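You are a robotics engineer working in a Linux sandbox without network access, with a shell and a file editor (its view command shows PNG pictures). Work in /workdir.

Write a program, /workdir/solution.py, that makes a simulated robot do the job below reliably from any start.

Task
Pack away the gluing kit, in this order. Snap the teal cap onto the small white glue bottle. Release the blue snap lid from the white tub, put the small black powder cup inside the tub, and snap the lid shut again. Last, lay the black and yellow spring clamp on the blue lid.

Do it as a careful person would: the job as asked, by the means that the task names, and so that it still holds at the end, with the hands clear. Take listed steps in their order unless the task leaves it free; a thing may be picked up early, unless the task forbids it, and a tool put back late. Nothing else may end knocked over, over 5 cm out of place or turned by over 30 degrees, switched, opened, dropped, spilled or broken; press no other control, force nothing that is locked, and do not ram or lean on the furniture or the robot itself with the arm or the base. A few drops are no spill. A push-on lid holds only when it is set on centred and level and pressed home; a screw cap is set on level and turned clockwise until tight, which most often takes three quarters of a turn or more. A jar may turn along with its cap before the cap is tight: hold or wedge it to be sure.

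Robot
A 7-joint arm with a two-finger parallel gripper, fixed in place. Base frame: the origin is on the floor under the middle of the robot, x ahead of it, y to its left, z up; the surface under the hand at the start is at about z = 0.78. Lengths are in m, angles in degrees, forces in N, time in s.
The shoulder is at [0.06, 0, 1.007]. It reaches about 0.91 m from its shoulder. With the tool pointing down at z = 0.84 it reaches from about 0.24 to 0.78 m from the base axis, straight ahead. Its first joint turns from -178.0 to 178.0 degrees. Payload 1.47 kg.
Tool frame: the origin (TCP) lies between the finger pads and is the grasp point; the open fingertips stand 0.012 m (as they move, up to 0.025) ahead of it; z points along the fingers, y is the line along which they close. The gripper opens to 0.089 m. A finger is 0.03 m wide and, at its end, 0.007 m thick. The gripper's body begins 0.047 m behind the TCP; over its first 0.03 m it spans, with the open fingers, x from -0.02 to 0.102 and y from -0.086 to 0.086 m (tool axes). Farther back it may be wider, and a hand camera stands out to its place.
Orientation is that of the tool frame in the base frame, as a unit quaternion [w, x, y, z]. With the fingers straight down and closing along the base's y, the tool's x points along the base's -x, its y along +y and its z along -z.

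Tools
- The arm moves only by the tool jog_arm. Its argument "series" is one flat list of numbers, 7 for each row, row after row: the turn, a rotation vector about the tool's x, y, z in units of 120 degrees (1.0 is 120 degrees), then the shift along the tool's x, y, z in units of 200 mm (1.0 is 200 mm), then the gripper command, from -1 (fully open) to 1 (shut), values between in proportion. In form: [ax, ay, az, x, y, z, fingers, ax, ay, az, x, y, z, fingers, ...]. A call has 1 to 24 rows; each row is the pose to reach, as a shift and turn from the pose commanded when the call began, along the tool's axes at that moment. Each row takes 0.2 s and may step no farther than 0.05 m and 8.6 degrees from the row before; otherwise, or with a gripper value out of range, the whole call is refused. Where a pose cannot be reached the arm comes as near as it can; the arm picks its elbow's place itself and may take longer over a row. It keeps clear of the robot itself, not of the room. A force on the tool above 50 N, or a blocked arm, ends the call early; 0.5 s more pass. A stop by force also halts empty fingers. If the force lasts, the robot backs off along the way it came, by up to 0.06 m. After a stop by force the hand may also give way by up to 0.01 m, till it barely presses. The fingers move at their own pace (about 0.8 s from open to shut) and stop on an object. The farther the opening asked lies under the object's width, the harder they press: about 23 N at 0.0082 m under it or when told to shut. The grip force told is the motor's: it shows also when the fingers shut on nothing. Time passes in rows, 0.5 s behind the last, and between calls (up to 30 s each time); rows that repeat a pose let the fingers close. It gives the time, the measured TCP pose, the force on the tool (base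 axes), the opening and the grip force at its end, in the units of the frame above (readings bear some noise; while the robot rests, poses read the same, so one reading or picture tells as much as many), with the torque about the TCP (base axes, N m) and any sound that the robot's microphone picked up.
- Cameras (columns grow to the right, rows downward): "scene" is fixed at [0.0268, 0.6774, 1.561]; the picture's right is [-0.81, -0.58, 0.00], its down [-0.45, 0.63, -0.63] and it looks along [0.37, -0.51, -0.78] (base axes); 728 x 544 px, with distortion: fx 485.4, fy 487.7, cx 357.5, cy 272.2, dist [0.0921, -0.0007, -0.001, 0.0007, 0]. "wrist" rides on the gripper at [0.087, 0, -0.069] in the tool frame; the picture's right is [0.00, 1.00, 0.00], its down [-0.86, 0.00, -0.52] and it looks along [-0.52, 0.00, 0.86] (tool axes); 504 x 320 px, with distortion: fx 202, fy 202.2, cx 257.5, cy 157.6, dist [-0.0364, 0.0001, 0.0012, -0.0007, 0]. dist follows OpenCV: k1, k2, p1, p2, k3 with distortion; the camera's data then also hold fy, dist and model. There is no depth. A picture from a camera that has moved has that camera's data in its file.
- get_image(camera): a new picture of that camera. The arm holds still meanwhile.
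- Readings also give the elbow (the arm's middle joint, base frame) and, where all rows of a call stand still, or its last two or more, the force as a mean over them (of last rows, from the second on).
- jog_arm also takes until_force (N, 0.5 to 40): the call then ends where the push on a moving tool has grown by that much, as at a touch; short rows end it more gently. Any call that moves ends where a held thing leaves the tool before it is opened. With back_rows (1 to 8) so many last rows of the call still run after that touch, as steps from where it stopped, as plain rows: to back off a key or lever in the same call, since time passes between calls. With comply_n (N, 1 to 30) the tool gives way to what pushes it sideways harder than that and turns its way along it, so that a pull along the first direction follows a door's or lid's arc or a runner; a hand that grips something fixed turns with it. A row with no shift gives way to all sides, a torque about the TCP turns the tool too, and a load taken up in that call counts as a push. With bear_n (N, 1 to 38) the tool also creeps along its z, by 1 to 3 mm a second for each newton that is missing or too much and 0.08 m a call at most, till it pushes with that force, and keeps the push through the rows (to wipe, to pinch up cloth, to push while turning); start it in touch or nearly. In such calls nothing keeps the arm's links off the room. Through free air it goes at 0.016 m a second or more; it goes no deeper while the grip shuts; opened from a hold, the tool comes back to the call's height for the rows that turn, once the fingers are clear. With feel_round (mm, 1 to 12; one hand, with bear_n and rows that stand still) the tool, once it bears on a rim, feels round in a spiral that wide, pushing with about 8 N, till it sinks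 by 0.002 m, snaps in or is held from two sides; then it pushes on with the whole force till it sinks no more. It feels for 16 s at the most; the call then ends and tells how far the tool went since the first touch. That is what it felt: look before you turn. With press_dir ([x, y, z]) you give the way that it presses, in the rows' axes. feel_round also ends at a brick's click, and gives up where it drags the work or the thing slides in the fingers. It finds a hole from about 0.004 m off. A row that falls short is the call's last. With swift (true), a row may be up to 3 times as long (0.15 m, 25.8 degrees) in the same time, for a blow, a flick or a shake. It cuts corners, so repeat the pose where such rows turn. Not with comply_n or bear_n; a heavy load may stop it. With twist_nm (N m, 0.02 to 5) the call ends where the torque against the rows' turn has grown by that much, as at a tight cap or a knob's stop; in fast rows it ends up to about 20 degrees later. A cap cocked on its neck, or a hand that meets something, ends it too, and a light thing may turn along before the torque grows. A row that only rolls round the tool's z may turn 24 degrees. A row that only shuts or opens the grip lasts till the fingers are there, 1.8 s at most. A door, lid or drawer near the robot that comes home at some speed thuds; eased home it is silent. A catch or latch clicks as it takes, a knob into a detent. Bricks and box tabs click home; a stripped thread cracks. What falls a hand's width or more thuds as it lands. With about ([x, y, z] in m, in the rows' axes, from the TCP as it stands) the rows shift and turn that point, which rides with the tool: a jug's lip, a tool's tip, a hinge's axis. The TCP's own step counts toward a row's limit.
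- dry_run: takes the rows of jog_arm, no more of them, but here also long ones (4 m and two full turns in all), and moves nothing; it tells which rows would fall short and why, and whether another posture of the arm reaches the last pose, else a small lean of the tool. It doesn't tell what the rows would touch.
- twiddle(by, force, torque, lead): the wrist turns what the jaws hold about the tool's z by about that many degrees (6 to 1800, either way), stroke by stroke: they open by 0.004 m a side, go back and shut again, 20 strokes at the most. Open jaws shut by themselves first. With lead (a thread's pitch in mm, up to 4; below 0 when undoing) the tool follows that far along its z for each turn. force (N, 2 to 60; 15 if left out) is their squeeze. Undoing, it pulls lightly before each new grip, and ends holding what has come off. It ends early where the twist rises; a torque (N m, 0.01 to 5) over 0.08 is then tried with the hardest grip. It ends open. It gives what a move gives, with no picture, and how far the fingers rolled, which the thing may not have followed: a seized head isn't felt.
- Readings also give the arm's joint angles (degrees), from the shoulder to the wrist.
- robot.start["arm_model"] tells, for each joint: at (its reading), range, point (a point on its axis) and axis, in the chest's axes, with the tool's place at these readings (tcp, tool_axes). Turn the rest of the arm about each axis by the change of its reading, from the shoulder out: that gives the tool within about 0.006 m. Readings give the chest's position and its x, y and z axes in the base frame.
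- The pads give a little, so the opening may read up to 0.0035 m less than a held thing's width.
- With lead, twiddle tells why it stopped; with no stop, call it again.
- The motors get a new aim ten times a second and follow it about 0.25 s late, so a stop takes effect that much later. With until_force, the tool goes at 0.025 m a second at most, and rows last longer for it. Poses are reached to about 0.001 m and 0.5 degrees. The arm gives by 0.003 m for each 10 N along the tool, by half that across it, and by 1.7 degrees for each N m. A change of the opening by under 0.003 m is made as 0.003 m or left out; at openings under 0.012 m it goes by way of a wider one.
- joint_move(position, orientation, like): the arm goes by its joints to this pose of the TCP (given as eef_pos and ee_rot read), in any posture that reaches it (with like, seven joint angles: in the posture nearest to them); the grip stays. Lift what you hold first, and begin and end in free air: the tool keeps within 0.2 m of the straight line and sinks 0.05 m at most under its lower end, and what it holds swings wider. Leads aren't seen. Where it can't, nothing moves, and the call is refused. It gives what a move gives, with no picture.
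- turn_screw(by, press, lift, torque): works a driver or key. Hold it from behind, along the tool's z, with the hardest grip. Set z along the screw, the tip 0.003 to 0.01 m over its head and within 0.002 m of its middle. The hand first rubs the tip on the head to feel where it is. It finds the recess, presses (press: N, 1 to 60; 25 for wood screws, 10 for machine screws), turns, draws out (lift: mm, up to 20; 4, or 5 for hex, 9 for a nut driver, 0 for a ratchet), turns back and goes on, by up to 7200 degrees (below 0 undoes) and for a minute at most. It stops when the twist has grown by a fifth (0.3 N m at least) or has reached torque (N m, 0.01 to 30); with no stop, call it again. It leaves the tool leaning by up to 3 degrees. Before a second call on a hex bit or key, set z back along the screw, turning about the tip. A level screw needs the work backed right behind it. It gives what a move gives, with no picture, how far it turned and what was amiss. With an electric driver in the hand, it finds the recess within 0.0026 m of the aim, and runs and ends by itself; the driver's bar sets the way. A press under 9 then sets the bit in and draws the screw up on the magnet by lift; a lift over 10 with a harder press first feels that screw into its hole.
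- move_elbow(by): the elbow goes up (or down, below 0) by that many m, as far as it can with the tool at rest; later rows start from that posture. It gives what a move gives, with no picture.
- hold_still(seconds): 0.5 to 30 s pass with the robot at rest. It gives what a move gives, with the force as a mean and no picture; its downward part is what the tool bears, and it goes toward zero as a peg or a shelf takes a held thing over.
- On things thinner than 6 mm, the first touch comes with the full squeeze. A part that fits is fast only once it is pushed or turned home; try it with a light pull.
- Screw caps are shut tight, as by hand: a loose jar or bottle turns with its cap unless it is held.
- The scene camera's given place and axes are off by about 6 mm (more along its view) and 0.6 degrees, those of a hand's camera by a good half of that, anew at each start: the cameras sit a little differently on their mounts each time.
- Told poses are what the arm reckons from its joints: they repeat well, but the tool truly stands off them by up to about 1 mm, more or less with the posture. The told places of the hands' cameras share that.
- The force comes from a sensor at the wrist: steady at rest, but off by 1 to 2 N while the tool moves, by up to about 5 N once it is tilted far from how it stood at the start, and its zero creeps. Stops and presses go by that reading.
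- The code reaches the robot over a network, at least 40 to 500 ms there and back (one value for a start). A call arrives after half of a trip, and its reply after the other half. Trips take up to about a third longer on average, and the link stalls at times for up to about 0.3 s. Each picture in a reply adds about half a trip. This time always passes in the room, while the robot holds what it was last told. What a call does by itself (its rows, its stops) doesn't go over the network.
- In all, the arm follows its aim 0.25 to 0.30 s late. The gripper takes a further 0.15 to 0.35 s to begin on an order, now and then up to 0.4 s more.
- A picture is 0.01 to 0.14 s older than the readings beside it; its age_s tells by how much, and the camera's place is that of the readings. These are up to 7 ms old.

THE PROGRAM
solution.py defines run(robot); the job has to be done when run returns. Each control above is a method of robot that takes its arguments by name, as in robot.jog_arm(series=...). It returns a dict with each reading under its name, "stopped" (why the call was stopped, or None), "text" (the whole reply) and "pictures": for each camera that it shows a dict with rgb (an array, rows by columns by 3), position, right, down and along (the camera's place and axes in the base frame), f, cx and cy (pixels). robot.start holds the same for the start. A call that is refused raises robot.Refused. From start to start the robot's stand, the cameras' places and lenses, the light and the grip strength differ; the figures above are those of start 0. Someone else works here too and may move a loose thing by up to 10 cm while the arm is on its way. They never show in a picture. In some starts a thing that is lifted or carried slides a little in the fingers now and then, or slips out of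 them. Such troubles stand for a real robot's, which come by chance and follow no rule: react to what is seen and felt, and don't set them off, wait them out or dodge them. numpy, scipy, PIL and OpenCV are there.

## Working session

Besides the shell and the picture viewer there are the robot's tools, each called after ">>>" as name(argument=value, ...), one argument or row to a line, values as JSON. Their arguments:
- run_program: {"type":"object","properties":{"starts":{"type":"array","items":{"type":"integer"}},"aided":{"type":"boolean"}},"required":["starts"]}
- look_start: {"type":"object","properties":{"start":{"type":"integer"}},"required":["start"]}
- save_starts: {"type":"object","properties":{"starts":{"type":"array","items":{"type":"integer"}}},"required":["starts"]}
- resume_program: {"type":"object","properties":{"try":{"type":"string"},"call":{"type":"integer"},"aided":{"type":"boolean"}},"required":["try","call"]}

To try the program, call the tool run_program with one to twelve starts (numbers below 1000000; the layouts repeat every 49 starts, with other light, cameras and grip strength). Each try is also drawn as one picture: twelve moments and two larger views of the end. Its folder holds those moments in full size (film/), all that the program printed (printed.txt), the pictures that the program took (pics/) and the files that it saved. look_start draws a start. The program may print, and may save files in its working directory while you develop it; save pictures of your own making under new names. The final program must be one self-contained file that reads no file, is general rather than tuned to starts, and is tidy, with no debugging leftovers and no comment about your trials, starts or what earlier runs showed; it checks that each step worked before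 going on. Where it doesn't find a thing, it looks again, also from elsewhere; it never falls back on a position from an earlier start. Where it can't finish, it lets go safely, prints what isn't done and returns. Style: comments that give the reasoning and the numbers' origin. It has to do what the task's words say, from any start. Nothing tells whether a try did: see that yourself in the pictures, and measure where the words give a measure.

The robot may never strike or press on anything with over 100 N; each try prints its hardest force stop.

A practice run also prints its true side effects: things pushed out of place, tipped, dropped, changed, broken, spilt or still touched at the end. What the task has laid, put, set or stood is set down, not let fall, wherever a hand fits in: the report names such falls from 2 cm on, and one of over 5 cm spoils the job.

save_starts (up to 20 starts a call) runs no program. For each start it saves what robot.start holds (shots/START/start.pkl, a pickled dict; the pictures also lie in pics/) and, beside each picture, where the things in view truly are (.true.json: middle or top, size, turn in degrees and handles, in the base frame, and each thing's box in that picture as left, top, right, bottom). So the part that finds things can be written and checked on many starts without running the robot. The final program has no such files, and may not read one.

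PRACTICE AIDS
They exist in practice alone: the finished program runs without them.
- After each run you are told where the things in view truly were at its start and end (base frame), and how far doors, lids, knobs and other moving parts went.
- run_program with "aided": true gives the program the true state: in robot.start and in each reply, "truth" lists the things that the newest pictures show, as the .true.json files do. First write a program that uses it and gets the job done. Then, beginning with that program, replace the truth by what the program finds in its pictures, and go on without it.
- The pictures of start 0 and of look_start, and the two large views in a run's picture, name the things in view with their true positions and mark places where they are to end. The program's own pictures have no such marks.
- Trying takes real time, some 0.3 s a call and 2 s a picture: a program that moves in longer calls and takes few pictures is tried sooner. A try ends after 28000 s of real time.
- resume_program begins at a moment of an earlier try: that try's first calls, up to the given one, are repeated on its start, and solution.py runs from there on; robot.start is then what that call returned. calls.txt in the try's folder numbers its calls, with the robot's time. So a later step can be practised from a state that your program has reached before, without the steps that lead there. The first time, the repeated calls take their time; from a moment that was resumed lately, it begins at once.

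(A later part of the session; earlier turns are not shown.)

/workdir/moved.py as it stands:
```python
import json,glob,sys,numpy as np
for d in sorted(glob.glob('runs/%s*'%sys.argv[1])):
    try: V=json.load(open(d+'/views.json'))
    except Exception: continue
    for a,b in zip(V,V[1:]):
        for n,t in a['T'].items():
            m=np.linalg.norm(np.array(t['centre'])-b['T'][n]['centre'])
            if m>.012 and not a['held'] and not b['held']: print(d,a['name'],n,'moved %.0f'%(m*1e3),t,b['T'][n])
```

>>> run_program(
  starts=[40,41,42,43,44,45,46,47,48,49,50,51],
  aided=true,
)

```text
start 40: the program ran to its end; ended at 643 s after 399 calls; force stops 0; side effects: none; picture: runs/058_start40/film.png
truly, at the start (base frame, m): instant glue bottle middle [0.679, 0.099, 0.823], turned -45.0 degrees; soda tub middle [0.438, 0.226, 0.815], turned -45.0 degrees; small powder cup middle [0.544, 0.333, 0.796], turned -45.0 degrees; spring clamp middle [0.285, 0.495, 0.792], turned -45.0 degrees; tub lid middle [0.438, 0.226, 0.848], turned -45.0 degrees; glue cap middle [0.608, 0.029, 0.794], turned -45.0 degrees
truly, at the end (base frame, m): instant glue bottle middle [0.679, 0.099, 0.823], turned -45.0 degrees; soda tub middle [0.421, 0.205, 0.815], turned -31.0 degrees; spring clamp middle [0.285, 0.495, 0.792], turned -45.0 degrees; tub lid middle [0.421, 0.205, 0.848], turned 21.0 degrees; glue cap middle [0.608, 0.029, 0.794], turned -45.0 degrees; pipe lamp body middle [0.494, 0.508, 0.836], turned -69.0 degrees; teaspoon middle [0.774, 0.188, 0.787], turned 37.0 degrees
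Setback: the lid doesn't sit deep enough in the jaws
DROP in open_tub off 38 -> {'centre': [0.386, 0.27, 0.82], 'yaw': 2.0, 'tilt': 55}
Setback: test drop
Setback: the held thing slipped out of the fingers
Setback: the held thing slipped out of the fingers
Setback: the lid doesn't sit deep enough in the jaws
Setback: the lid doesn't sit deep enough in the jaws
END snap {'centre': [0.421, 0.205, 0.848], 'yaw': 21.0, 'tilt': 0} {'centre': [0.421, 0.205, 0.815], 'yaw': -31.0, 'tilt': 0}

start 41: the program ran to its end; ended at 489 s after 270 calls; force stops 0; side effects: none; picture: runs/058_start41/film.png
truly, at the start (base frame, m): instant glue bottle middle [0.679, 0.099, 0.823], turned -45.0 degrees; soda tub middle [0.438, 0.226, 0.815], turned -45.0 degrees; small powder cup middle [0.544, 0.332, 0.796], turned -45.0 degrees; spring clamp middle [0.285, 0.495, 0.792], turned -45.0 degrees; tub lid middle [0.438, 0.226, 0.848], turned -45.0 degrees; pipe lamp body middle [0.494, 0.508, 0.836], turned -69.0 degrees; marked pipe middle [0.276, 0.672, 0.848], turned -45.0 degrees
truly, at the end (base frame, m): instant glue bottle middle [0.679, 0.099, 0.823], turned -45.0 degrees; soda tub middle [0.434, 0.214, 0.815], turned -54.0 degrees; spring clamp middle [0.285, 0.495, 0.792], turned -45.0 degrees; tub lid middle [0.434, 0.214, 0.848], turned -57.0 degrees; glue cap middle [0.608, 0.028, 0.794], turned -45.0 degrees; pipe lamp body middle [0.494, 0.508, 0.836], turned -69.0 degrees; teaspoon middle [0.774, 0.187, 0.787], turned 37.0 degrees
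DROP in open_tub off 57 -> {'centre': [0.49, 0.234, 0.824], 'yaw': -58.0, 'tilt': 65}
Setback: test drop
Setback: the lid doesn't sit deep enough in the jaws
END snap {'centre': [0.434, 0.214, 0.848], 'yaw': -57.0, 'tilt': 0} {'centre': [0.434, 0.214, 0.815], 'yaw': -54.0, 'tilt': 0}

start 42: the program ran to its end; ended at 455 s after 270 calls; force stops 0; side effects: none; picture: runs/058_start42/film.png
truly, at the start (base frame, m): instant glue bottle middle [0.679, 0.099, 0.823], turned -45.0 degrees; soda tub middle [0.438, 0.226, 0.815], turned -45.0 degrees; small powder cup middle [0.544, 0.333, 0.796], turned -45.0 degrees; spring clamp middle [0.285, 0.495, 0.792], turned -45.0 degrees; tub lid middle [0.438, 0.226, 0.848], turned -45.0 degrees; pipe lamp body middle [0.494, 0.508, 0.836], turned -69.0 degrees; marked pipe middle [0.276, 0.672, 0.848], turned -45.0 degrees
truly, at the end (base frame, m): instant glue bottle middle [0.679, 0.099, 0.823], turned -45.0 degrees; soda tub middle [0.433, 0.225, 0.815], turned -46.0 degrees; spring clamp middle [0.285, 0.495, 0.792], turned -45.0 degrees; tub lid middle [0.433, 0.225, 0.848], turned -10.0 degrees; glue cap middle [0.608, 0.029, 0.794], turned -45.0 degrees; pipe lamp body middle [0.494, 0.508, 0.836], turned -69.0 degrees; teaspoon middle [0.774, 0.188, 0.787], turned 37.0 degrees
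DROP in open_tub off 64 -> {'centre': [0.491, 0.233, 0.823], 'yaw': -66.0, 'tilt': 66}
Setback: test drop
Setback: the lid doesn't sit deep enough in the jaws
END snap {'centre': [0.433, 0.225, 0.848], 'yaw': -10.0, 'tilt': 0} {'centre': [0.433, 0.225, 0.815], 'yaw': -46.0, 'tilt': 0}

start 43: the program ran to its end; ended at 730 s after 395 calls; force stops 0; side effects: none; picture: runs/058_start43/film.png
truly, at the start (base frame, m): instant glue bottle middle [0.679, 0.099, 0.823], turned -45.0 degrees; soda tub middle [0.438, 0.226, 0.815], turned -45.0 degrees; small powder cup middle [0.544, 0.333, 0.796], turned -45.0 degrees; spring clamp middle [0.285, 0.495, 0.792], turned -45.0 degrees; tub lid middle [0.438, 0.226, 0.848], turned -45.0 degrees; glue cap middle [0.608, 0.029, 0.794], turned -45.0 degrees
truly, at the end (base frame, m): instant glue bottle middle [0.679, 0.099, 0.823], turned -45.0 degrees; soda tub middle [0.422, 0.229, 0.815], turned -23.0 degrees; spring clamp middle [0.285, 0.495, 0.792], turned -45.0 degrees; tub lid middle [0.422, 0.229, 0.848], turned 22.0 degrees; pipe lamp body middle [0.494, 0.508, 0.836], turned -69.0 degrees; glue cap middle [0.608, 0.029, 0.794], turned -45.0 degrees; teaspoon middle [0.774, 0.188, 0.787], turned 37.0 degrees
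DROP in open_tub off 28 -> {'centre': [0.476, 0.189, 0.823], 'yaw': -47.0, 'tilt': 61}
Setback: test drop
Setback: the edge of the lid is not at the height it should be
Setback: the edge of the lid is not at the height it should be
Setback: the edge of the lid is not at the height it should be
Setback: the edge of the lid is not at the height it should be
END snap {'centre': [0.422, 0.229, 0.848], 'yaw': 22.0, 'tilt': 0} {'centre': [0.422, 0.229, 0.815], 'yaw': -23.0, 'tilt': 0}

start 44: the program ran to its end; ended at 342 s after 234 calls; force stops 0; side effects: none; picture: runs/058_start44/film.png
truly, at the start (base frame, m): instant glue bottle middle [0.679, 0.099, 0.823], turned -45.0 degrees; soda tub middle [0.438, 0.226, 0.815], turned -45.0 degrees; small powder cup middle [0.544, 0.333, 0.796], turned -45.0 degrees; spring clamp middle [0.285, 0.495, 0.792], turned -45.0 degrees; tub lid middle [0.438, 0.226, 0.848], turned -45.0 degrees; glue cap middle [0.608, 0.029, 0.794], turned -45.0 degrees
truly, at the end (base frame, m): instant glue bottle middle [0.679, 0.099, 0.823], turned -45.0 degrees; soda tub middle [0.433, 0.225, 0.815], turned -45.0 degrees; spring clamp middle [0.285, 0.495, 0.792], turned -45.0 degrees; tub lid middle [0.433, 0.225, 0.848], turned -162.0 degrees; glue cap middle [0.608, 0.029, 0.794], turned -45.0 degrees; pipe lamp body middle [0.494, 0.508, 0.836], turned -69.0 degrees; teaspoon middle [0.774, 0.188, 0.787], turned 37.0 degrees
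truly, parts that move: test lamp switch turns from -12 (shut) to 12 (open) degrees: -12 at the start, -12 to -12 on the way, -12 at the end
DROP in shut_tub off 80 -> {'centre': [0.359, 0.299, 0.785], 'yaw': -95.0, 'tilt': 0}
Setback: test drop
END snap {'centre': [0.433, 0.225, 0.848], 'yaw': -162.0, 'tilt': 0} {'centre': [0.433, 0.225, 0.815], 'yaw': -45.0, 'tilt': 0}

start 45: the program ran to its end; ended at 767 s after 477 calls; force stops 0; side effects: none; picture: runs/058_start45/film.png
truly, at the start (base frame, m): instant glue bottle middle [0.679, 0.099, 0.823], turned -45.0 degrees; soda tub middle [0.438, 0.226, 0.815], turned -45.0 degrees; small powder cup middle [0.544, 0.333, 0.796], turned -45.0 degrees; spring clamp middle [0.285, 0.495, 0.792], turned -45.0 degrees; tub lid middle [0.438, 0.226, 0.848], turned -45.0 degrees; pipe lamp body middle [0.494, 0.508, 0.836], turned -69.0 degrees; marked pipe middle [0.276, 0.672, 0.848], turned -45.0 degrees; pipe cradle middle [0.276, 0.672, 0.798], turned -45.0 degrees
truly, at the end (base frame, m): instant glue bottle middle [0.679, 0.099, 0.823], turned -45.0 degrees; soda tub middle [0.438, 0.23, 0.815], turned -63.0 degrees; spring clamp middle [0.285, 0.495, 0.792], turned -45.0 degrees; tub lid middle [0.438, 0.23, 0.848], turned 119.0 degrees; pipe lamp body middle [0.494, 0.508, 0.836], turned -69.0 degrees; glue cap middle [0.608, 0.029, 0.794], turned -45.0 degrees; teaspoon middle [0.774, 0.188, 0.787], turned 37.0 degrees
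truly, parts that move: kitchen scale tare button slides from 0 (shut) to 2 (open) mm: -0 at the start, -0 to -0 on the way, -0 at the end; compass leg turns from 0 (shut) to 75 (open) degrees: 12 at the start, 12 to 12 on the way, 12 at the end
DROP in open_tub off 32 -> {'centre': [0.391, 0.26, 0.822], 'yaw': -33.0, 'tilt': 58}
Setback: test drop
Setback: the held thing slipped out of the fingers
Setback: the blue lid is not where it was
Setback: it found no way there; nothing moved
Setback: the lid doesn't sit deep enough in the jaws
Setback: the lid doesn't sit deep enough in the jaws
END snap {'centre': [0.438, 0.23, 0.848], 'yaw': 119.0, 'tilt': 0} {'centre': [0.438, 0.23, 0.815], 'yaw': -63.0, 'tilt': 0}

start 46: the program ran to its end; ended at 448 s after 271 calls; force stops 0; side effects: none; picture: runs/058_start46/film.png
truly, at the start (base frame, m): instant glue bottle middle [0.679, 0.099, 0.823], turned -45.0 degrees; soda tub middle [0.438, 0.226, 0.815], turned -45.0 degrees; small powder cup middle [0.544, 0.333, 0.796], turned -45.0 degrees; spring clamp middle [0.285, 0.495, 0.792], turned -45.0 degrees; tub lid middle [0.438, 0.226, 0.848], turned -45.0 degrees
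truly, at the end (base frame, m): instant glue bottle middle [0.679, 0.099, 0.823], turned -45.0 degrees; soda tub middle [0.433, 0.227, 0.815], turned -45.0 degrees; spring clamp middle [0.285, 0.495, 0.792], turned -45.0 degrees; tub lid middle [0.433, 0.227, 0.848], turned -26.0 degrees; pipe lamp body middle [0.494, 0.508, 0.836], turned -69.0 degrees; glue cap middle [0.608, 0.029, 0.794], turned -45.0 degrees; teaspoon middle [0.774, 0.188, 0.787], turned 37.0 degrees
truly, parts that move: test lamp switch turns from -12 (shut) to 12 (open) degrees: -12 at the start, -12 to -12 on the way, -12 at the end
DROP in shut_tub off 33 -> {'centre': [0.558, 0.258, 0.785], 'yaw': -65.0, 'tilt': 180}
Setback: test drop
END snap {'centre': [0.433, 0.227, 0.848], 'yaw': -26.0, 'tilt': 0} {'centre': [0.433, 0.227, 0.815], 'yaw': -45.0, 'tilt': 0}

start 47: the program ran to its end; ended at 829 s after 418 calls; force stops 0; side effects: none; picture: runs/058_start47/film.png
truly, at the start (base frame, m): instant glue bottle middle [0.679, 0.099, 0.823], turned -45.0 degrees; soda tub middle [0.438, 0.226, 0.815], turned -45.0 degrees; small powder cup middle [0.544, 0.333, 0.796], turned -45.0 degrees; spring clamp middle [0.285, 0.495, 0.792], turned -45.0 degrees; tub lid middle [0.438, 0.226, 0.848], turned -45.0 degrees; glue cap middle [0.608, 0.029, 0.794], turned -45.0 degrees
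truly, at the end (base frame, m): instant glue bottle middle [0.679, 0.099, 0.823], turned -45.0 degrees; soda tub middle [0.438, 0.226, 0.815], turned -45.0 degrees; small powder cup middle [0.44, 0.225, 0.805], turned -67.0 degrees; spring clamp middle [0.323, 0.529, 0.792], turned -47.0 degrees; tub lid middle [0.378, 0.295, 0.785], turned 98.0 degrees; pipe lamp body middle [0.494, 0.508, 0.836], turned -69.0 degrees; glue cap middle [0.608, 0.029, 0.794], turned -45.0 degrees; marked pipe middle [0.276, 0.672, 0.848], turned -45.0 degrees; teaspoon middle [0.774, 0.188, 0.787], turned 37.0 degrees
Setback: the hand met something on its way
Setback: the hand met something on its way
Setback: the hand met something on its way
Setback: the hand met something on its way
Setback: the hand met something on its way
Setback: the hand met something on its way
Setback: the hand met something on its way
Setback: the hand met something on its way
Setback: the hand met something on its way
DROP in shut_tub off 71 -> {'centre': [0.378, 0.295, 0.785], 'yaw': 98.0, 'tilt': 0}
Setback: test drop
Not done shut_tub
END pop {'centre': [0.378, 0.295, 0.785], 'yaw': 98.0, 'tilt': 0} {'centre': [0.438, 0.226, 0.815], 'yaw': -45.0, 'tilt': 0}

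start 48: the program ran to its end; ended at 1030 s after 557 calls; force stops 0; side effects: none; picture: runs/058_start48/film.png
truly, at the start (base frame, m): instant glue bottle middle [0.679, 0.099, 0.823], turned -45.0 degrees; soda tub middle [0.438, 0.226, 0.815], turned -45.0 degrees; small powder cup middle [0.544, 0.333, 0.796], turned -45.0 degrees; spring clamp middle [0.285, 0.495, 0.792], turned -45.0 degrees; tub lid middle [0.438, 0.226, 0.848], turned -45.0 degrees
truly, at the end (base frame, m): instant glue bottle middle [0.679, 0.099, 0.823], turned -45.0 degrees; soda tub middle [0.445, 0.234, 0.815], turned -66.0 degrees; spring clamp middle [0.285, 0.495, 0.792], turned -45.0 degrees; tub lid middle [0.445, 0.234, 0.848], turned -61.0 degrees; pipe lamp body middle [0.494, 0.508, 0.836], turned -69.0 degrees; glue cap middle [0.608, 0.029, 0.794], turned -45.0 degrees; teaspoon middle [0.774, 0.188, 0.787], turned 37.0 degrees
DROP in shut_tub off 61 -> {'centre': [0.408, 0.27, 0.824], 'yaw': -28.0, 'tilt': 67}
Setback: test drop
Setback: the held thing slipped out of the fingers
Setback: the edge of the lid is not at the height it should be
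Setback: the edge of the lid is not at the height it should be
Setback: the hand met something on its way
Setback: the edge of the lid is not at the height it should be
Setback: the lid doesn't sit deep enough in the jaws
Setback: the lid doesn't sit deep enough in the jaws
Setback: the held thing slipped out of the fingers
END snap {'centre': [0.445, 0.234, 0.848], 'yaw': -61.0, 'tilt': 0} {'centre': [0.445, 0.234, 0.815], 'yaw': -66.0, 'tilt': 0}

start 49: the program ran to its end; ended at 304 s after 194 calls; force stops 0; side effects: none; picture: runs/058_start49/film.png
truly, at the start (base frame, m): instant glue bottle middle [0.714, 0.135, 0.823], turned -45.0 degrees; soda tub middle [0.474, 0.262, 0.815], turned -45.0 degrees; small powder cup middle [0.58, 0.368, 0.796], turned -45.0 degrees; spring clamp middle [0.32, 0.531, 0.792], turned -45.0 degrees; tub lid middle [0.474, 0.262, 0.848], turned -45.0 degrees; glue cap middle [0.643, 0.064, 0.794], turned -45.0 degrees
truly, at the end (base frame, m): instant glue bottle middle [0.714, 0.135, 0.823], turned -45.0 degrees; soda tub middle [0.467, 0.263, 0.815], turned -43.0 degrees; spring clamp middle [0.32, 0.531, 0.792], turned -45.0 degrees; tub lid middle [0.467, 0.263, 0.848], turned -63.0 degrees; pipe lamp body middle [0.529, 0.543, 0.836], turned -69.0 degrees; glue cap middle [0.643, 0.064, 0.794], turned -45.0 degrees; teaspoon middle [0.81, 0.223, 0.787], turned 37.0 degrees
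truly, parts that move: test lamp switch turns from -12 (shut) to 12 (open) degrees: -12 at the start, -12 to -12 on the way, -12 at the end
DROP in open_tub off 81 -> {'centre': [0.573, 0.256, 0.785], 'yaw': -63.0, 'tilt': 0}
Setback: test drop
END snap {'centre': [0.467, 0.263, 0.848], 'yaw': -63.0, 'tilt': 0} {'centre': [0.467, 0.263, 0.815], 'yaw': -43.0, 'tilt': 0}

start 50: the program ran to its end; ended at 562 s after 314 calls; force stops 0; side effects: none; picture: runs/058_start50/film.png
truly, at the start (base frame, m): instant glue bottle middle [0.679, 0.029, 0.823], turned -45.0 degrees; soda tub middle [0.438, 0.156, 0.815], turned -45.0 degrees; small powder cup middle [0.544, 0.262, 0.796], turned -45.0 degrees; spring clamp middle [0.285, 0.425, 0.792], turned -45.0 degrees; tub lid middle [0.438, 0.156, 0.848], turned -45.0 degrees; marked pipe middle [0.276, 0.601, 0.848], turned -45.0 degrees; pipe lamp body middle [0.494, 0.437, 0.836], turned -69.0 degrees; pipe cradle middle [0.276, 0.601, 0.798], turned -45.0 degrees; bracket box middle [0.399, 0.654, 0.8], turned -37.0 degrees
truly, at the end (base frame, m): instant glue bottle middle [0.679, 0.029, 0.823], turned -45.0 degrees; soda tub middle [0.433, 0.154, 0.815], turned -44.0 degrees; spring clamp middle [0.285, 0.425, 0.792], turned -45.0 degrees; tub lid middle [0.433, 0.154, 0.848], turned 23.0 degrees; glue cap middle [0.608, -0.042, 0.794], turned -45.0 degrees; pipe lamp body middle [0.494, 0.437, 0.836], turned -69.0 degrees; teaspoon middle [0.774, 0.117, 0.787], turned 37.0 degrees
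Setback: the held thing slipped out of the fingers
Setback: the hand met something on its way
Setback: the held thing slipped out of the fingers
Setback: the held thing slipped out of the fingers
END snap {'centre': [0.433, 0.154, 0.848], 'yaw': 23.0, 'tilt': 0} {'centre': [0.433, 0.154, 0.815], 'yaw': -44.0, 'tilt': 0}

start 51: the program ran to its end; ended at 673 s after 412 calls; force stops 0; side effects: soda tub/cap is still touched; picture: runs/058_start51/film.png
truly, at the start (base frame, m): instant glue bottle middle [0.643, 0.064, 0.823], turned -45.0 degrees; soda tub middle [0.403, 0.191, 0.815], turned -45.0 degrees; small powder cup middle [0.509, 0.297, 0.796], turned -45.0 degrees; spring clamp middle [0.25, 0.46, 0.792], turned -45.0 degrees; tub lid middle [0.403, 0.191, 0.848], turned -45.0 degrees; pipe lamp body middle [0.458, 0.473, 0.836], turned -69.0 degrees; glue cap middle [0.573, -0.007, 0.794], turned -45.0 degrees
truly, at the end (base frame, m): instant glue bottle middle [0.643, 0.064, 0.823], turned -45.0 degrees; soda tub middle [0.402, 0.192, 0.815], turned -45.0 degrees; small powder cup middle [0.403, 0.193, 0.806], turned -46.0 degrees; spring clamp middle [0.25, 0.46, 0.792], turned -45.0 degrees; tub lid middle [0.481, -0.072, 1.075], turned -107.0 degrees; glue cap middle [0.573, -0.007, 0.794], turned -45.0 degrees
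truly, parts that move: test lamp switch turns from -12 (shut) to 12 (open) degrees: -12 at the start, -12 to -12 on the way, -12 at the end; kitchen scale tare button slides from 0 (shut) to 2 (open) mm: -0 at the start, -0 to -0 on the way, -0 at the end; compass leg turns from 0 (shut) to 75 (open) degrees: 12 at the start, 12 to 12 on the way, 12 at the end
DROP in shut_tub off 52 -> {'centre': [0.388, 0.242, 0.88], 'yaw': -38.0, 'tilt': 3}
Setback: test drop
Setback: the lid doesn't sit deep enough in the jaws
Setback: the blue lid is not where it was
Setback: it found no way there; nothing moved
Setback: it found no way there; nothing moved
Setback: it found no way there; nothing moved
Setback: it found no way there; nothing moved
Setback: it found no way there; nothing moved
Setback: it found no way there; nothing moved
Setback: it found no way there; nothing moved
Not done shut_tub
END pop {'centre': [0.481, -0.072, 1.075], 'yaw': -107.0, 'tilt': 110} {'centre': [0.402, 0.192, 0.815], 'yaw': -45.0, 'tilt': 0}
```

```bash
cd /workdir && d=runs/058_start47; grep -v " leave " $d/log.txt | cut -c1-200 | sed -n '14,62p'; python moved.py 058 | cut -c1-200 | grep -v "tub lid"
```

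```text
 122.2 #55 approach blue lid err [ 0.2 -1.  -0.1] tilt 0 | p [0.4422 0.213  0.0442] yaw 281(252) pitch -78.0 w 0.0887 f 0
 126.1 #57 grip 0 -> w 0.0779 f 27.2
 133.4 #61 SOUND ['heard: pop'] None
 141.2 #64 grip 0.089 -> w 0.0887 f 0.0
 152.9 #70   search blue lid v19 score 0.87 [0.44  0.226 0.845 0.007 0.012 0.   ] err [0.7 0.  0.7] tilt 0 0.6s
 159.4 #74   confirm blue lid edged 0.90 seen 1.00 rel 1.00 err [0.6 0.1 0.7] tilt 0
 166.8 #77 approach blue lid err [0.6 0.1 0.7] tilt 0 | p [0.4605 0.2352 0.076 ] yaw 202(172) pitch -0.4 w 0.0887 f 1
 170.0 #79 grip 0.083 -> w 0.0887 f 25.0
 170.0 #80   depth 22.9 true 23.5 rel -0.2
 172.5 #82 check_grip blue lid seat [-23.    1.   11.7] pitch -0.6 err [ 1.5 -0.8 -0. ] tilt 0
 172.5 #83 parking_stance (array([0.41603797, 0.40048596, 0.80724302]), np.float64(180.0), np.float64(-0.5738338824441052))
 185.6 #87 touch the blue lid off 0.9 mm
 188.9 #89 grip 0.089 -> w 0.0887 f 0.2
 198.5 #95   search white tub v24 score 0.88 [0.439 0.225 0.78  0.    0.    0.   ] err [ 0.7 -0.8  0.3] tilt 0 0.2s
 198.5 #95 cup_in_tub False
 203.8 #99   search powder cup v26 score 0.76 [0.544 0.333 0.78  0.    0.    0.   ] err [ 0.4 -0.5  0.3] tilt 0 0.2s
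 210.7 #103   confirm powder cup edged 0.73 seen 0.80 rel 1.00 err [ 0.4 -0.5  0.3] tilt 0
 216.3 #105 approach powder cup err [ 0.4 -0.5  0.3] tilt 0 | p [0.5447 0.3322 0.0442] yaw 225(190) pitch 0.1 w 0.0216 f 0
 219.5 #107 grip 0.036 -> w 0.0353 f 0.0
 221.9 #109 check_grip powder cup seat [ 0.  -0.2 44.4] pitch 0.0 err [ 0.3  0.7 -0.2] tilt 1
 227.2 #113 check_grip powder cup seat [ 0.  -0.2 44.4] pitch 0.0 err [ 0.2  0.2 -0.6] tilt 0
 227.2 #113   confirm white tub edged 0.86 seen 0.65 rel 1.00 err [ 0.8 -0.8  0.3] tilt 0
 235.3 #116 approach white tub err [ 0.8 -0.8  0.3] tilt 0 | p [0.4387 0.2256 0.0614] yaw 202(172) pitch 0.1 w 0.0353 f 0
 239.6 #118 touch the powder cup off -1.8 mm
 243.1 #120 grip 0.022 -> w 0.0223 f 0.1
 249.5 #125   search white tub v31 score 0.83 [0.439 0.225 0.78  0.    0.    0.   ] err [ 0.6 -0.6  0.3] tilt 0 0.2s
 249.5 #125 cup_in_tub True
 255.0 #129   search blue lid v33 score 0.88 [0.393 0.4   0.78  0.003 0.014 0.   ] err [ 0.6 -0.4 -0. ] tilt 0 0.8s
 266.4 #133   confirm blue lid edged 0.71 seen 1.00 rel 0.97 err [ 0.3 -0.4 -0.6] tilt 0
 272.2 #136   ! approach Setback('the hand met something on its way') p [0.3558 0.4151 0.0352] yaw 337(283) pitch 0.1 w 0.0887 f 0
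Setback: the hand met something on its way
 281.4 #141   search blue lid v36 score 0.88 [0.393 0.4   0.78  0.012 0.009 0.   ] err [ 0.6 -0.3  0.4] tilt 0 0.8s
 287.2 #145   search blue lid v38 score 0.88 [0.393 0.4   0.78  0.007 0.01  0.   ] err [ 0.6 -0.3  0.2] tilt 0 0.8s
 296.3 #149   confirm blue lid edged 0.89 seen 0.80 rel 1.00 err [ 0.5 -0.3  0.1] tilt 0
 298.3 #150 approach blue lid err [ 0.5 -0.3  0.1] tilt 0 | p [0.3928 0.4    0.0492] yaw 225(175) pitch -0.0 w 0.0000 f 17
 302.7 #152 feel True at 0.0097
 309.3 #157   search blue lid v41 score 0.88 [0.393 0.4   0.78  0.008 0.014 0.   ] err [-0.1 -0.7  0. ] tilt 0 0.8s
 320.6 #161   confirm blue lid edged 0.67 seen 1.00 rel 0.98 err [-0.3 -0.7 -0.5] tilt 0
 326.7 #164   ! approach Setback('the hand met something on its way') p [0.3563 0.4157 0.0349] yaw 337(283) pitch 0.0 w 0.0887 f 0
Setback: the hand met something on its way
 347.5 #173   search blue lid v44 score 0.88 [0.393 0.4   0.78  0.001 0.016 0.   ] err [-0.  -0.9 -0. ] tilt 0 0.8s
 353.2 #177   search blue lid v46 score 0.88 [0.393 0.4   0.78  0.    0.015 0.   ] err [-0.1 -0.7 -0.3] tilt 0 0.7s
 362.2 #181   confirm blue lid edged 0.90 seen 0.80 rel 1.00 err [-0.  -0.7 -0.2] tilt 0
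 364.3 #182 approach blue lid err [-0.  -0.7 -0.2] tilt 0 | p [0.3925 0.4002 0.0489] yaw 225(175) pitch -0.3 w 0.0000 f 23
 368.9 #184 feel True at 0.0095
 375.3 #189   search blue lid v49 score 0.88 [0.393 0.401 0.78  0.005 0.014 0.   ] err [ 0.3 -0.4  0. ] tilt 0 0.8s
 388.4 #194   confirm blue lid edged 0.69 seen 1.00 rel 0.96 err [ 0.1 -0.4 -0.7] tilt 0
 394.2 #197   ! approach Setback('the hand met something on its way') p [0.3568 0.4159 0.0355] yaw 338(283) pitch 0.1 w 0.0887 f 0
Setback: the hand met something on its way
runs/058_start40 v020 soda tub moved 13 {'centre': [0.439, 0.229, 0.815], 'yaw': -45.0, 'tilt': 0} {'centre': [0.428, 0.223, 0.815], 'yaw': -43.0, 'tilt': 0}
runs/058_start41 v030 glass jar moved 111 {'centre': [0.894, 0.541, 0.837], 'yaw': -45.0, 'tilt': 0} {'centre': [0.962, 0.453, 0.837], 'yaw': -45.0, 'tilt': 0}
runs/058_start41 v031 glass jar moved 111 {'centre': [0.962, 0.453, 0.837], 'yaw': -45.0, 'tilt': 0} {'centre': [0.894, 0.541, 0.837], 'yaw': -45.0, 'tilt': 0}
runs/058_start41 v037 glass jar moved 111 {'centre': [0.894, 0.541, 0.837], 'yaw': -45.0, 'tilt': 0} {'centre': [0.962, 0.453, 0.837], 'yaw': -45.0, 'tilt': 0}
runs/058_start41 v042 glass jar moved 111 {'centre': [0.962, 0.453, 0.837], 'yaw': -45.0, 'tilt': 0} {'centre': [0.894, 0.541, 0.837], 'yaw': -45.0, 'tilt': 0}
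runs/058_start41 v043 glass jar moved 111 {'centre': [0.894, 0.541, 0.837], 'yaw': -45.0, 'tilt': 0} {'centre': [0.962, 0.453, 0.837], 'yaw': -45.0, 'tilt': 0}
runs/058_start41 v044 glass jar moved 111 {'centre': [0.962, 0.453, 0.837], 'yaw': -45.0, 'tilt': 0} {'centre': [0.894, 0.541, 0.837], 'yaw': -45.0, 'tilt': 0}
runs/058_start41 v047 glass jar moved 111 {'centre': [0.894, 0.541, 0.837], 'yaw': -45.0, 'tilt': 0} {'centre': [0.962, 0.453, 0.837], 'yaw': -45.0, 'tilt': 0}
runs/058_start41 v049 glass jar moved 111 {'centre': [0.962, 0.453, 0.837], 'yaw': -45.0, 'tilt': 0} {'centre': [0.894, 0.541, 0.837], 'yaw': -45.0, 'tilt': 0}
runs/058_start41 v051 glass jar moved 111 {'centre': [0.894, 0.541, 0.837], 'yaw': -45.0, 'tilt': 0} {'centre': [0.962, 0.453, 0.837], 'yaw': -45.0, 'tilt': 0}
runs/058_start41 v052 glass jar moved 111 {'centre': [0.962, 0.453, 0.837], 'yaw': -45.0, 'tilt': 0} {'centre': [0.894, 0.541, 0.837], 'yaw': -45.0, 'tilt': 0}
runs/058_start45 v104 glass jar moved 111 {'centre': [0.894, 0.541, 0.837], 'yaw': -45.0, 'tilt': 0} {'centre': [0.961, 0.453, 0.837], 'yaw': -45.0, 'tilt': 0}
runs/058_start46 v050 glass jar moved 111 {'centre': [0.961, 0.453, 0.837], 'yaw': -45.0, 'tilt': 0} {'centre': [0.894, 0.541, 0.837], 'yaw': -45.0, 'tilt': 0}
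runs/058_start47 v033 spring clamp moved 51 {'centre': [0.285, 0.495, 0.792], 'yaw': -45.0, 'tilt': 2} {'centre': [0.324, 0.528, 0.792], 'yaw': -45.0, 'tilt': 2}
runs/058_start51 v066 glass jar moved 111 {'centre': [0.926, 0.418, 0.837], 'yaw': -45.0, 'tilt': 0} {'centre': [0.859, 0.506, 0.837], 'yaw': -45.0, 'tilt': 0}
```

```bash
cd /workdir && d=runs/058_start50; grep -v " leave " $d/log.txt | cut -c1-200 | sed -n '14,100p'
```

```text
 115.1 #53 approach blue lid err [-0.2 -0.4  0. ] tilt 0 | p [0.4395 0.1426 0.0437] yaw 272(252) pitch -77.8 w 0.0888 f 0
 118.6 #55 grip 0 -> w 0.0792 f 22.6
 127.1 #60 SOUND ['heard: pop'] None
 134.6 #63 grip 0.089 -> w 0.0888 f 0.2
 145.9 #69   search blue lid v19 score 0.88 [0.44  0.157 0.845 0.01  0.008 0.   ] err [ 0.2 -0.2  0.6] tilt 0 0.6s
 153.3 #74   confirm blue lid edged 0.91 seen 1.00 rel 1.00 err [ 0.2 -0.1  0.5] tilt 0
 161.6 #78 approach blue lid err [0.2 0.9 0.5] tilt 0 | p [0.4618 0.1649 0.0763] yaw 203(181) pitch 0.1 w 0.0888 f 0
 164.6 #80 grip 0.083 -> w 0.0888 f 16.4
 164.6 #81   depth 23.0 true 24.1 rel -0.7
 166.8 #83 check_grip blue lid seat [-22.9   0.4  12.1] pitch -0.1 err [ 0.4 -0.1  0.3] tilt 0
 166.8 #84 parking_stance (array([0.38609689, 0.28558346, 0.80748815]), np.float64(247.5), np.float64(-0.14693172315751654))
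 178.9 #88 touch the blue lid off 0.4 mm
 182.0 #90 grip 0.089 -> w 0.0888 f 0.1
 190.9 #96   search white tub v24 score 0.83 [0.439 0.156 0.78  0.    0.    0.   ] err [ 0.4 -0.2  0.3] tilt 0 0.2s
 190.9 #96 cup_in_tub False
 195.7 #100   search powder cup v26 score 0.78 [0.544 0.263 0.78  0.    0.    0.   ] err [0.4 0.5 0.3] tilt 0 0.2s
 202.3 #104   confirm powder cup edged 0.73 seen 0.79 rel 0.91 err [0.5 0.5 0.3] tilt 0
 207.7 #106 approach powder cup err [0.5 0.5 0.3] tilt 0 | p [0.5445 0.2617 0.0447] yaw 225(197) pitch 0.4 w 0.0221 f 0
 210.6 #108 grip 0.036 -> w 0.0356 f 0.1
 212.9 #110 check_grip powder cup seat [ 0.9 -0.6 44.6] pitch 0.3 err [-0.2  0.5 -0.8] tilt 1
 216.2 #113 check_grip powder cup seat [ 0.9 -0.6 44.6] pitch 0.3 err [ 0.5  1.1 -0.7] tilt 0
 216.2 #113   confirm white tub edged 0.81 seen 0.65 rel 0.97 err [ 0.4 -0.2  0.3] tilt 0
 222.4 #115 approach white tub err [ 0.4 -0.2  0.3] tilt 0 | p [0.4393 0.1546 0.062 ] yaw 202(180) pitch 0.4 w 0.0356 f 0
 226.4 #117 touch the powder cup off -1.6 mm
 230.2 #119 grip 0.022 -> w 0.0221 f 0.0
 236.2 #124   search white tub v31 score 0.83 [0.44  0.156 0.78  0.    0.    0.   ] err [ 0.6 -0.   0.3] tilt 0 0.2s
 236.2 #124 cup_in_tub True
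 241.4 #128   search blue lid v33 score 0.84 [ 0.378  0.263  0.781  0.007 -0.003  0.   ] err [-0.   0.5  0.8] tilt 0 0.8s
 250.9 #132   confirm blue lid edged 0.77 seen 1.00 rel 1.00 err [-0.1  0.5 -0.4] tilt 0
 259.2 #136 approach blue lid err [-0.1  1.5 -1.4] tilt 0 | p [0.3776 0.2871 0.0149] yaw 270(228) pitch 0.2 w 0.0888 f 0
 262.2 #138 grip 0.083 -> w 0.0884 f 16.7
 262.2 #139   depth 25.3 true 25.0 rel -0.9
 265.8 #141 check_grip blue lid seat [-28.8   0.4  15.7] pitch -0.8 err [ 0.7  0.1 -0.1] tilt 1
 269.6 #143 SOUND ['stopped in row 8: the held thing left the tool; the commanded pose is now the measured one'] stopped in row 8: the held thing left the tool; the commanded pose is now the measured 
 269.6 #143   ! approach Slip('the held thing slipped out of the fingers') p [0.4432 0.2052 0.1092] yaw 223(194) pitch 5.2 w 0.0861 f 2
Setback: the held thing slipped out of the fingers
 275.3 #148   search blue lid v38 score 0.80 [ 0.404  0.184  0.823 -0.881 -0.838  0.   ] err [ 4.2 -3.4  3.9] tilt 70 1.1s
 280.2 #152   search blue lid v40 score 0.78 [ 0.404  0.184  0.823 -0.878 -0.842  0.   ] err [ 4.3 -3.1  3.7] tilt 70 1.1s
 291.8 #158   confirm blue lid edged 0.88 seen 1.00 rel 1.00 err [ 4.  -3.3  3.6] tilt 70
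 300.3 #162 approach blue lid err [ 4.  -4.3  3.6] tilt 70 | p [0.4035 0.1846 0.066 ] yaw 314(286) pitch 0.2 w 0.0891 f 1
 303.3 #164 grip 0.083 -> w 0.0891 f 18.8
 305.0 #166 check_grip blue lid seat [-0.9 -0.3 23.9] pitch -69.5 err [ 3.7 -3.5  4.3] tilt 70
Setback: the hand met something on its way
 319.0 #172 SOUND ['stopped in row 13: the held thing left the tool; the commanded pose is now the measured one'] stopped in row 13: the held thing left the tool; the commanded pose is now the measure
Setback: the held thing slipped out of the fingers
 325.8 #177   search blue lid v44 score 0.77 [ 0.41   0.191  0.822 -0.993 -0.646  0.   ] err [ 3.5 -4.2  3.1] tilt 68 1.1s
 331.5 #181   search blue lid v46 score 0.77 [ 0.411  0.191  0.822 -0.993 -0.647  0.   ] err [ 3.6 -4.2  3.5] tilt 68 1.1s
 340.1 #185   confirm blue lid edged 0.89 seen 1.00 rel 1.00 err [ 3.4 -4.3  3.4] tilt 68
 348.4 #189 approach blue lid err [ 3.4 -4.3  3.4] tilt 69 | p [0.4098 0.1913 0.0659] yaw 303(274) pitch -0.2 w 0.0891 f 0
 351.4 #191 grip 0.083 -> w 0.0891 f 18.1
 353.1 #193 check_grip blue lid seat [-1.   0.3 23.9] pitch -68.1 err [ 3.5 -4.2  3.3] tilt 69
 357.4 #195 SOUND ['stopped in row 8: the held thing left the tool; the commanded pose is now the measured one'] stopped in row 8: the held thing left the tool; the commanded pose is now the measured 
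Setback: the held thing slipped out of the fingers
 363.1 #200   search blue lid v50 score 0.72 [ 0.342  0.209  0.783 -0.001 -0.032  0.   ] err [1.  0.1 3. ] tilt 180 0.8s
 368.0 #204   search blue lid v52 score 0.79 [ 0.342  0.209  0.783 -0.007  0.001  0.   ] err [1.  0.1 2.7] tilt 180 0.8s
 373.4 #208   search blue lid v54 score 0.78 [ 0.342  0.209  0.783 -0.01   0.007  0.   ] err [0.8 0.4 2.7] tilt 180 0.7s
 382.0 #212   confirm blue lid edged 0.69 seen 0.80 rel 1.00 err [0.8 0.3 2.2] tilt 180
 385.2 #214 approach blue lid err [0.8 0.3 2.2] tilt 180 | p [0.3414 0.2092 0.0489] yaw 225(188) pitch -0.4 w 0.0000 f 17
 388.3 #215 feel False at 0.0062
 394.7 #220   search blue lid v57 score 0.78 [ 0.342  0.209  0.782 -0.006  0.017  0.   ] err [1.  0.2 2.2] tilt 180 0.8s
 405.0 #224   confirm blue lid edged 0.63 seen 1.00 rel 0.96 err [0.7 0.4 1.2] tilt 180
 412.2 #227 approach blue lid err [-1.3  2.4  1.2] tilt 180 | p [0.3326 0.2305 0.0144] yaw 293(252) pitch -0.1 w 0.0888 f 0
 415.2 #229 grip 0.083 -> w 0.0888 f 15.9
 415.2 #230   depth 24.7 true 25.8 rel -6.9
 418.3 #232 check_grip blue lid seat [-24.7   1.1  13.8] pitch -0.5 err [0.6 0.9 2.3] tilt 179
 422.0 #235 parking_stance (array([0.40140061, 0.25133288, 0.86622312]), np.float64(149.80231779441627), np.float64(-80.0))
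 435.1 #240 touch the edge of the lid off 2.7 mm
 440.0 #242 bear_down p [0.3681 0.2708 0.0713] yaw 150(109) pitch -80.2 w 0.0881 f 18 F [ 1.3 -0.9  2. ] lid {'centre': [0.379, 0.264, 0.824], 'yaw': 67.0, 'tilt': 67}
 443.7 #244 grip 0.089 -> w 0.0888 f 0.1
 454.2 #250   search blue lid v63 score 0.85 [0.353 0.273 0.78  0.01  0.006 0.   ] err [ 0.1  0.2 -0. ] tilt 0 0.7s
 463.0 #254   confirm blue lid edged 0.85 seen 0.80 rel 1.00 err [0.2 0.1 0. ] tilt 0
 464.9 #255 approach blue lid err [0.2 0.1 0. ] tilt 0 | p [0.3534 0.2731 0.0493] yaw 225(182) pitch 0.3 w 0.0000 f 19
 469.1 #257 feel True at 0.0098
 475.1 #262   search blue lid v66 score 0.83 [0.354 0.273 0.78  0.017 0.001 0.   ] err [0.6 0.2 0.5] tilt 0 0.7s
 484.5 #266   confirm blue lid edged 0.77 seen 1.00 rel 0.98 err [ 0.5  0.2 -0.7] tilt 0
 491.5 #269 approach blue lid err [ 0.5  1.2 -0.7] tilt 0 | p [0.3535 0.2959 0.0144] yaw 270(224) pitch 0.1 w 0.0888 f 0
 494.5 #271 grip 0.083 -> w 0.0888 f 18.3
 494.5 #272   depth 23.5 true 24.1 rel -1.7
 497.6 #274 check_grip blue lid seat [-23.5   0.2  15.7] pitch -0.7 err [ 0.1  0.1 -0. ] tilt 1
 502.7 #277 check_grip blue lid seat [-23.5   0.2  15.7] pitch -0.7 err [-0.1  0.2 -0.2] tilt 0
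 505.8 #279 check_grip blue lid seat [-23.5   0.2  15.7] pitch -0.7 err [ 0.  -0.6 -0. ] tilt 0
 505.8 #279   search white tub v71 score 0.80 [0.439 0.156 0.78  0.    0.    0.   ] err [ 0.5 -0.1  0.3] tilt 0 0.2s
 511.5 #283 check_grip blue lid seat [-27.7   0.5  15.8] pitch 0.0 err [ 0.4 -0.2  0.5] tilt 7
 511.5 #283   confirm white tub edged 0.88 seen 0.52 rel 1.00 err [ 0.4 -0.2  0.3] tilt 0
 518.3 #287 approach white tub err [4.4 1.8 0.3] tilt 0 | p [0.4599 0.1651 0.0827] yaw 202(180) pitch -0.3 w 0.0868 f 18
 521.1 #289 touch the blue lid off 0.3 mm
 524.3 #291 grip 0.089 -> w 0.0888 f 0.1
```

```bash
cd /workdir && for s in 45 43; do echo == $s; d=runs/058_start$s; grep -v " leave " $d/log.txt | cut -c1-210 | sed -n '/^DROP/,$p' | head -48; done
```

```text
== 45
DROP in open_tub off 32 -> {'centre': [0.391, 0.26, 0.822], 'yaw': -33.0, 'tilt': 58}
Setback: test drop
 192.8 #117   search blue lid v32 score 0.79 [ 0.395  0.257  0.819 -0.574 -0.843  0.   ] err [ 4.3 -3.1  2.2] tilt 58 1.1s
 198.3 #121   search blue lid v34 score 0.78 [ 0.395  0.257  0.819 -0.573 -0.843  0.   ] err [ 4.2 -3.   2.5] tilt 58 1.1s
 206.6 #125   confirm blue lid edged 0.90 seen 1.00 rel 1.00 err [ 4.1 -3.   2.4] tilt 58
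 212.5 #128 approach blue lid err [ 4.1 -3.   2.4] tilt 59 | p [0.3965 0.2567 0.0632] yaw 325(288) pitch 0.1 w 0.0888 f 0
 215.1 #130 grip 0.083 -> w 0.0884 f 15.2
 216.7 #132 check_grip blue lid seat [ 1.4 -0.6 24.3] pitch -58.2 err [ 3.9 -3.2  2.6] tilt 59
 225.1 #135 SOUND ['stopped in row 6: the held thing left the tool; the commanded pose is now the measured one'] stopped in row 6: the held thing left the tool; the commanded pose is now the measured one
 225.1 #135   ! feel Slip('the held thing slipped out of the fingers') p [0.3967 0.2557 0.1099] yaw 217(180) pitch 0.1 w 0.0823 f 0
Setback: the held thing slipped out of the fingers
 240.2 #143   search blue lid v38 score 0.75 [ 0.343  0.308  0.783 -0.019 -0.019  0.   ] err [ 0.6 -0.4  2.7] tilt 180 0.7s
 244.2 #147   search blue lid v40 score 0.77 [ 0.342  0.308  0.782 -0.015  0.004  0.   ] err [ 0.4 -0.3  2.1] tilt 180 0.7s
 248.5 #151   search blue lid v42 score 0.77 [ 0.342  0.308  0.782 -0.023  0.004  0.   ] err [ 0.3 -0.3  2. ] tilt 180 0.8s
 258.5 #157   confirm blue lid edged 0.74 seen 0.80 rel 1.00 err [ 0.3 -0.4  1.7] tilt 180
 261.0 #159 approach blue lid err [ 0.3 -0.4  1.7] tilt 180 | p [0.3427 0.3076 0.0499] yaw 225(178) pitch -0.3 w 0.0000 f 17
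 263.8 #160 feel False at 0.0058
 269.1 #165   search blue lid v45 score 0.78 [ 0.343  0.308  0.782 -0.015 -0.002  0.   ] err [ 0.6 -0.3  2.2] tilt 180 0.7s
 277.5 #169   confirm blue lid edged 0.72 seen 1.00 rel 1.00 err [ 0.4 -0.3  1.1] tilt 180
 284.0 #172 approach blue lid err [0.4 0.7 1.1] tilt 180 | p [0.3423 0.3308 0.0146] yaw 270(220) pitch -0.1 w 0.0888 f 0
 287.1 #174 grip 0.083 -> w 0.0888 f 16.4
 287.1 #175   depth 22.1 true 23.0 rel -1.0
 289.7 #177 check_grip blue lid seat [-22.1   0.5  13.9] pitch -0.2 err [1.  1.2 1.4] tilt 180
 292.3 #180 parking_stance (array([0.37493485, 0.30628267, 0.86367769]), np.float64(157.50985862151248), np.float64(-80.0))
 302.4 #184 touch the edge of the lid off 2.6 mm
 307.1 #186 bear_down p [0.3406 0.3208 0.0675] yaw 157(108) pitch -80.5 w 0.0888 f 16 F [ 2.5 -3.1  2. ] lid {'centre': [0.352, 0.316, 0.823], 'yaw': 41.0, 'tilt': 63}
 310.0 #188 grip 0.089 -> w 0.0892 f 0.2
 319.4 #194   search blue lid v51 score 0.33 [ 0.218  0.117  0.8    0.321 -0.176  0.   ] err [-117.3 -127.6 -120.2] tilt 140 1.0s
 325.0 #199   search blue lid v53 score 0.38 [ 0.127  0.107  0.849  0.175 -0.183  0.   ] err [-148.2 -191.5 -169.8] tilt 140 1.1s
 332.5 #203   search blue lid v55 score 0.49 [0.611 0.18  0.85  0.057 0.171 0.   ] err [ 193.5 -150.9 -169.8] tilt 140 1.2s
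 344.1 #208   search blue lid v57 score 0.58 [ 0.728 -0.016  0.799  0.337  0.169  0.   ] err [  44.7 -170.3 -117.4] tilt 139 1.0s
 349.9 #212   search blue lid v59 score 0.39 [ 0.803 -0.201  0.812  0.746  0.242  0.   ] err [  91.7 -109.6 -104.2] tilt 140 1.1s
 362.0 #218   search blue lid v61 score 0.27 [ 0.806  0.325  0.799 -0.317  0.128  0.   ] err [  87.   297.4 -216.6] tilt 139 1.2s
 376.6 #224   search blue lid v63 score 0.33 [ 0.655 -0.201  0.818  0.736 -0.541  0.   ] err [ -72.7 -109.2  -99.5] tilt 139 1.0s
 376.6 #224   ! approach Setback('the blue lid is not where it was') p [ 0.7406 -0.0715  0.161 ] yaw 238(244) pitch 0.1 w 0.0876 f 27
Setback: the blue lid is not where it was
 397.6 #240   search blue lid v70 score 0.22 [ 0.346 -0.225  0.78   0.     0.     0.   ] err [-138.3 -165.  -266.8] tilt 109 5.6s
Setback: it found no way there; nothing moved
 406.7 #243 SOUND ['heard: thud', 'stopped: the held thing left the tool; the commanded pose is now the measured one'] the held thing left the tool; the commanded pose is now the measured one
 421.5 #258   search blue lid v77 score 0.82 [0.087 0.441 0.781 0.009 0.016 0.   ] err [ 0.9 -0.5  0.9] tilt 180 4.3s
 439.0 #263   search blue lid v79 score 0.83 [ 0.086  0.441  0.782 -0.028  0.008  0.   ] err [ 0.2 -0.3  2.2] tilt 180 0.8s
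 443.5 #267   search blue lid v81 score 0.84 [ 0.086  0.441  0.782 -0.023  0.013  0.   ] err [ 0.  -0.1  2.4] tilt 180 0.8s
 451.3 #271   confirm blue lid edged 0.74 seen 0.80 rel 0.95 err [ 0.1 -0.1  1.9] tilt 180
 452.7 #272 approach blue lid err [ 0.1 -0.1  1.9] tilt 180 | p [0.0853 0.4408 0.0497] yaw 270(183) pitch 0.4 w 0.0000 f 20
 455.5 #273 feel False at 0.0055
 460.9 #278   search blue lid v84 score 0.83 [ 0.086  0.441  0.782 -0.027  0.001  0.   ] err [ 0.1 -0.2  2.4] tilt 180 0.7s
 469.6 #282   confirm blue lid edged 0.76 seen 1.00 rel 1.00 err [ 0.  -0.2  1.5] tilt 180
 475.8 #285 approach blue lid err [0.  3.8 1.5] tilt 180 | p [0.0856 0.4633 0.0141] yaw 270(183) pitch 0.1 w 0.0888 f 0
== 43
DROP in open_tub off 28 -> {'centre': [0.476, 0.189, 0.823], 'yaw': -47.0, 'tilt': 61}
Setback: test drop
 199.5 #101   search blue lid v25 score 0.82 [0.473 0.194 0.82  0.762 0.751 0.   ] err [-2.9  4.7  2. ] tilt 61 1.1s
 205.5 #105   search blue lid v27 score 0.83 [0.475 0.192 0.823 0.85  0.791 0.   ] err [-0.6  2.8  5. ] tilt 61 1.1s
 213.7 #109   confirm blue lid edged 0.94 seen 1.00 rel 1.00 err [-0.7  2.7  4.9] tilt 61
 222.0 #113 approach blue lid err [-0.7  2.7  4.9] tilt 61 | p [0.4753 0.1913 0.0656] yaw 133(108) pitch -0.2 w 0.0889 f 0
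 225.1 #115 grip 0.083 -> w 0.0875 f 18.4
 226.8 #117 check_grip blue lid seat [-0.3 -0.3 23.3] pitch -66.7 err [-1.6  1.6  4.8] tilt 61
 234.5 #122 parking_stance (array([0.5535332 , 0.15195388, 0.85995874]), np.float64(202.5), np.float64(0.0))
 246.3 #126   ! touch Setback('the edge of the lid is not at the height it should be') p [0.5529 0.1517 0.0522] yaw 203(185) pitch -0.1 w 0.0875 f 17
Setback: the edge of the lid is not at the height it should be
 263.7 #135 grip 0.089 -> w 0.0889 f 0.1
 283.2 #144   search blue lid v31 score 0.85 [0.476 0.191 0.821 0.792 0.733 0.   ] err [-0.7  2.5  5.1] tilt 57 1.1s
 288.4 #148   search blue lid v33 score 0.85 [0.476 0.191 0.821 0.792 0.734 0.   ] err [-1.1  2.5  5.4] tilt 57 1.0s
 296.5 #152   confirm blue lid edged 0.93 seen 1.00 rel 1.00 err [-1.   2.4  5.1] tilt 57
 305.0 #156 approach blue lid err [-1.   2.4  5.1] tilt 57 | p [0.4754 0.1914 0.0646] yaw 133(108) pitch 0.0 w 0.0889 f 0
 308.0 #158 grip 0.083 -> w 0.0875 f 17.7
 309.8 #160 check_grip blue lid seat [-0.8 -0.4 26.8] pitch -56.8 err [-2.2  3.3  2.6] tilt 57
 317.4 #165 parking_stance (array([0.54770518, 0.14947651, 0.85978045]), np.float64(202.5), np.float64(0.0))
 328.8 #169   ! touch Setback('the edge of the lid is not at the height it should be') p [0.5483 0.1496 0.0523] yaw 202(185) pitch 0.1 w 0.0871 f 17
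Setback: the edge of the lid is not at the height it should be
 344.7 #177 grip 0.089 -> w 0.0889 f 0.1
 353.9 #183   search blue lid v37 score 0.85 [0.477 0.192 0.822 0.782 0.747 0.   ] err [-1.5  2.4  5.7] tilt 57 1.2s
 359.1 #187   search blue lid v39 score 0.85 [0.477 0.192 0.821 0.783 0.742 0.   ] err [-1.3  2.3  5.4] tilt 57 1.1s
 367.4 #191   confirm blue lid edged 0.92 seen 1.00 rel 1.00 err [-1.5  2.2  5. ] tilt 57
 374.5 #194 approach blue lid err [-1.5  2.2  5. ] tilt 57 | p [0.4763 0.1924 0.0646] yaw 133(108) pitch 0.2 w 0.0889 f 0
 378.2 #196 grip 0.083 -> w 0.0875 f 16.8
 380.2 #198 check_grip blue lid seat [ 0.4 -0.3 24. ] pitch -61.5 err [-1.6  1.3  4.2] tilt 57
 387.9 #203 parking_stance (array([0.54954035, 0.15027379, 0.85886187]), np.float64(202.5), np.float64(0.0))
 400.7 #208   ! touch Setback('the edge of the lid is not at the height it should be') p [0.549  0.1497 0.0516] yaw 202(185) pitch -0.0 w 0.0871 f 16
Setback: the edge of the lid is not at the height it should be
 416.4 #216 grip 0.089 -> w 0.0889 f 0.2
 425.7 #222   search blue lid v43 score 0.85 [0.476 0.194 0.822 0.796 0.744 0.   ] err [-0.6  1.7  5.6] tilt 57 1.1s
 430.7 #226   search blue lid v45 score 0.85 [0.477 0.194 0.822 0.793 0.749 0.   ] err [-0.4  1.8  5.7] tilt 57 1.1s
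 438.9 #230   confirm blue lid edged 0.91 seen 1.00 rel 1.00 err [-0.6  1.5  5.3] tilt 57
 447.4 #234 approach blue lid err [-0.6  1.5  5.3] tilt 57 | p [0.476  0.1935 0.0641] yaw 133(109) pitch -0.0 w 0.0889 f 0
 450.4 #236 grip 0.083 -> w 0.0875 f 17.5
 452.4 #238 check_grip blue lid seat [-1.4 -0.2 26. ] pitch -57.4 err [-2.1  2.5  2.7] tilt 57
 460.3 #243 parking_stance (array([0.54862419, 0.15005945, 0.85923602]), np.float64(202.5), np.float64(0.0))
 471.7 #247   ! touch Setback('the edge of the lid is not at the height it should be') p [0.5483 0.1501 0.0522] yaw 202(185) pitch 0.1 w 0.0875 f 17
Setback: the edge of the lid is not at the height it should be
 486.1 #254 grip 0.089 -> w 0.0889 f 0.1
 507.0 #264   search blue lid v49 score 0.83 [0.475 0.196 0.822 0.782 0.79  0.   ] err [-0.7  1.9  5.3] tilt 59 1.1s
 512.2 #268   search blue lid v51 score 0.84 [0.475 0.196 0.822 0.776 0.795 0.   ] err [-0.7  2.   5.1] tilt 59 1.1s
 521.7 #273   confirm blue lid edged 0.93 seen 1.00 rel 1.00 err [-0.8  1.8  4.7] tilt 59
 528.8 #276 approach blue lid err [-1.8  1.8  4.7] tilt 58 | p [0.4758 0.1958 0.0645] yaw 136(110) pitch 0.1 w 0.0889 f 0
 531.8 #278 grip 0.083 -> w 0.0878 f 18.4
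 533.7 #280 check_grip blue lid seat [-1.8 -0.1 25.7] pitch -58.7 err [-3.   3.3  2.6] tilt 59
```

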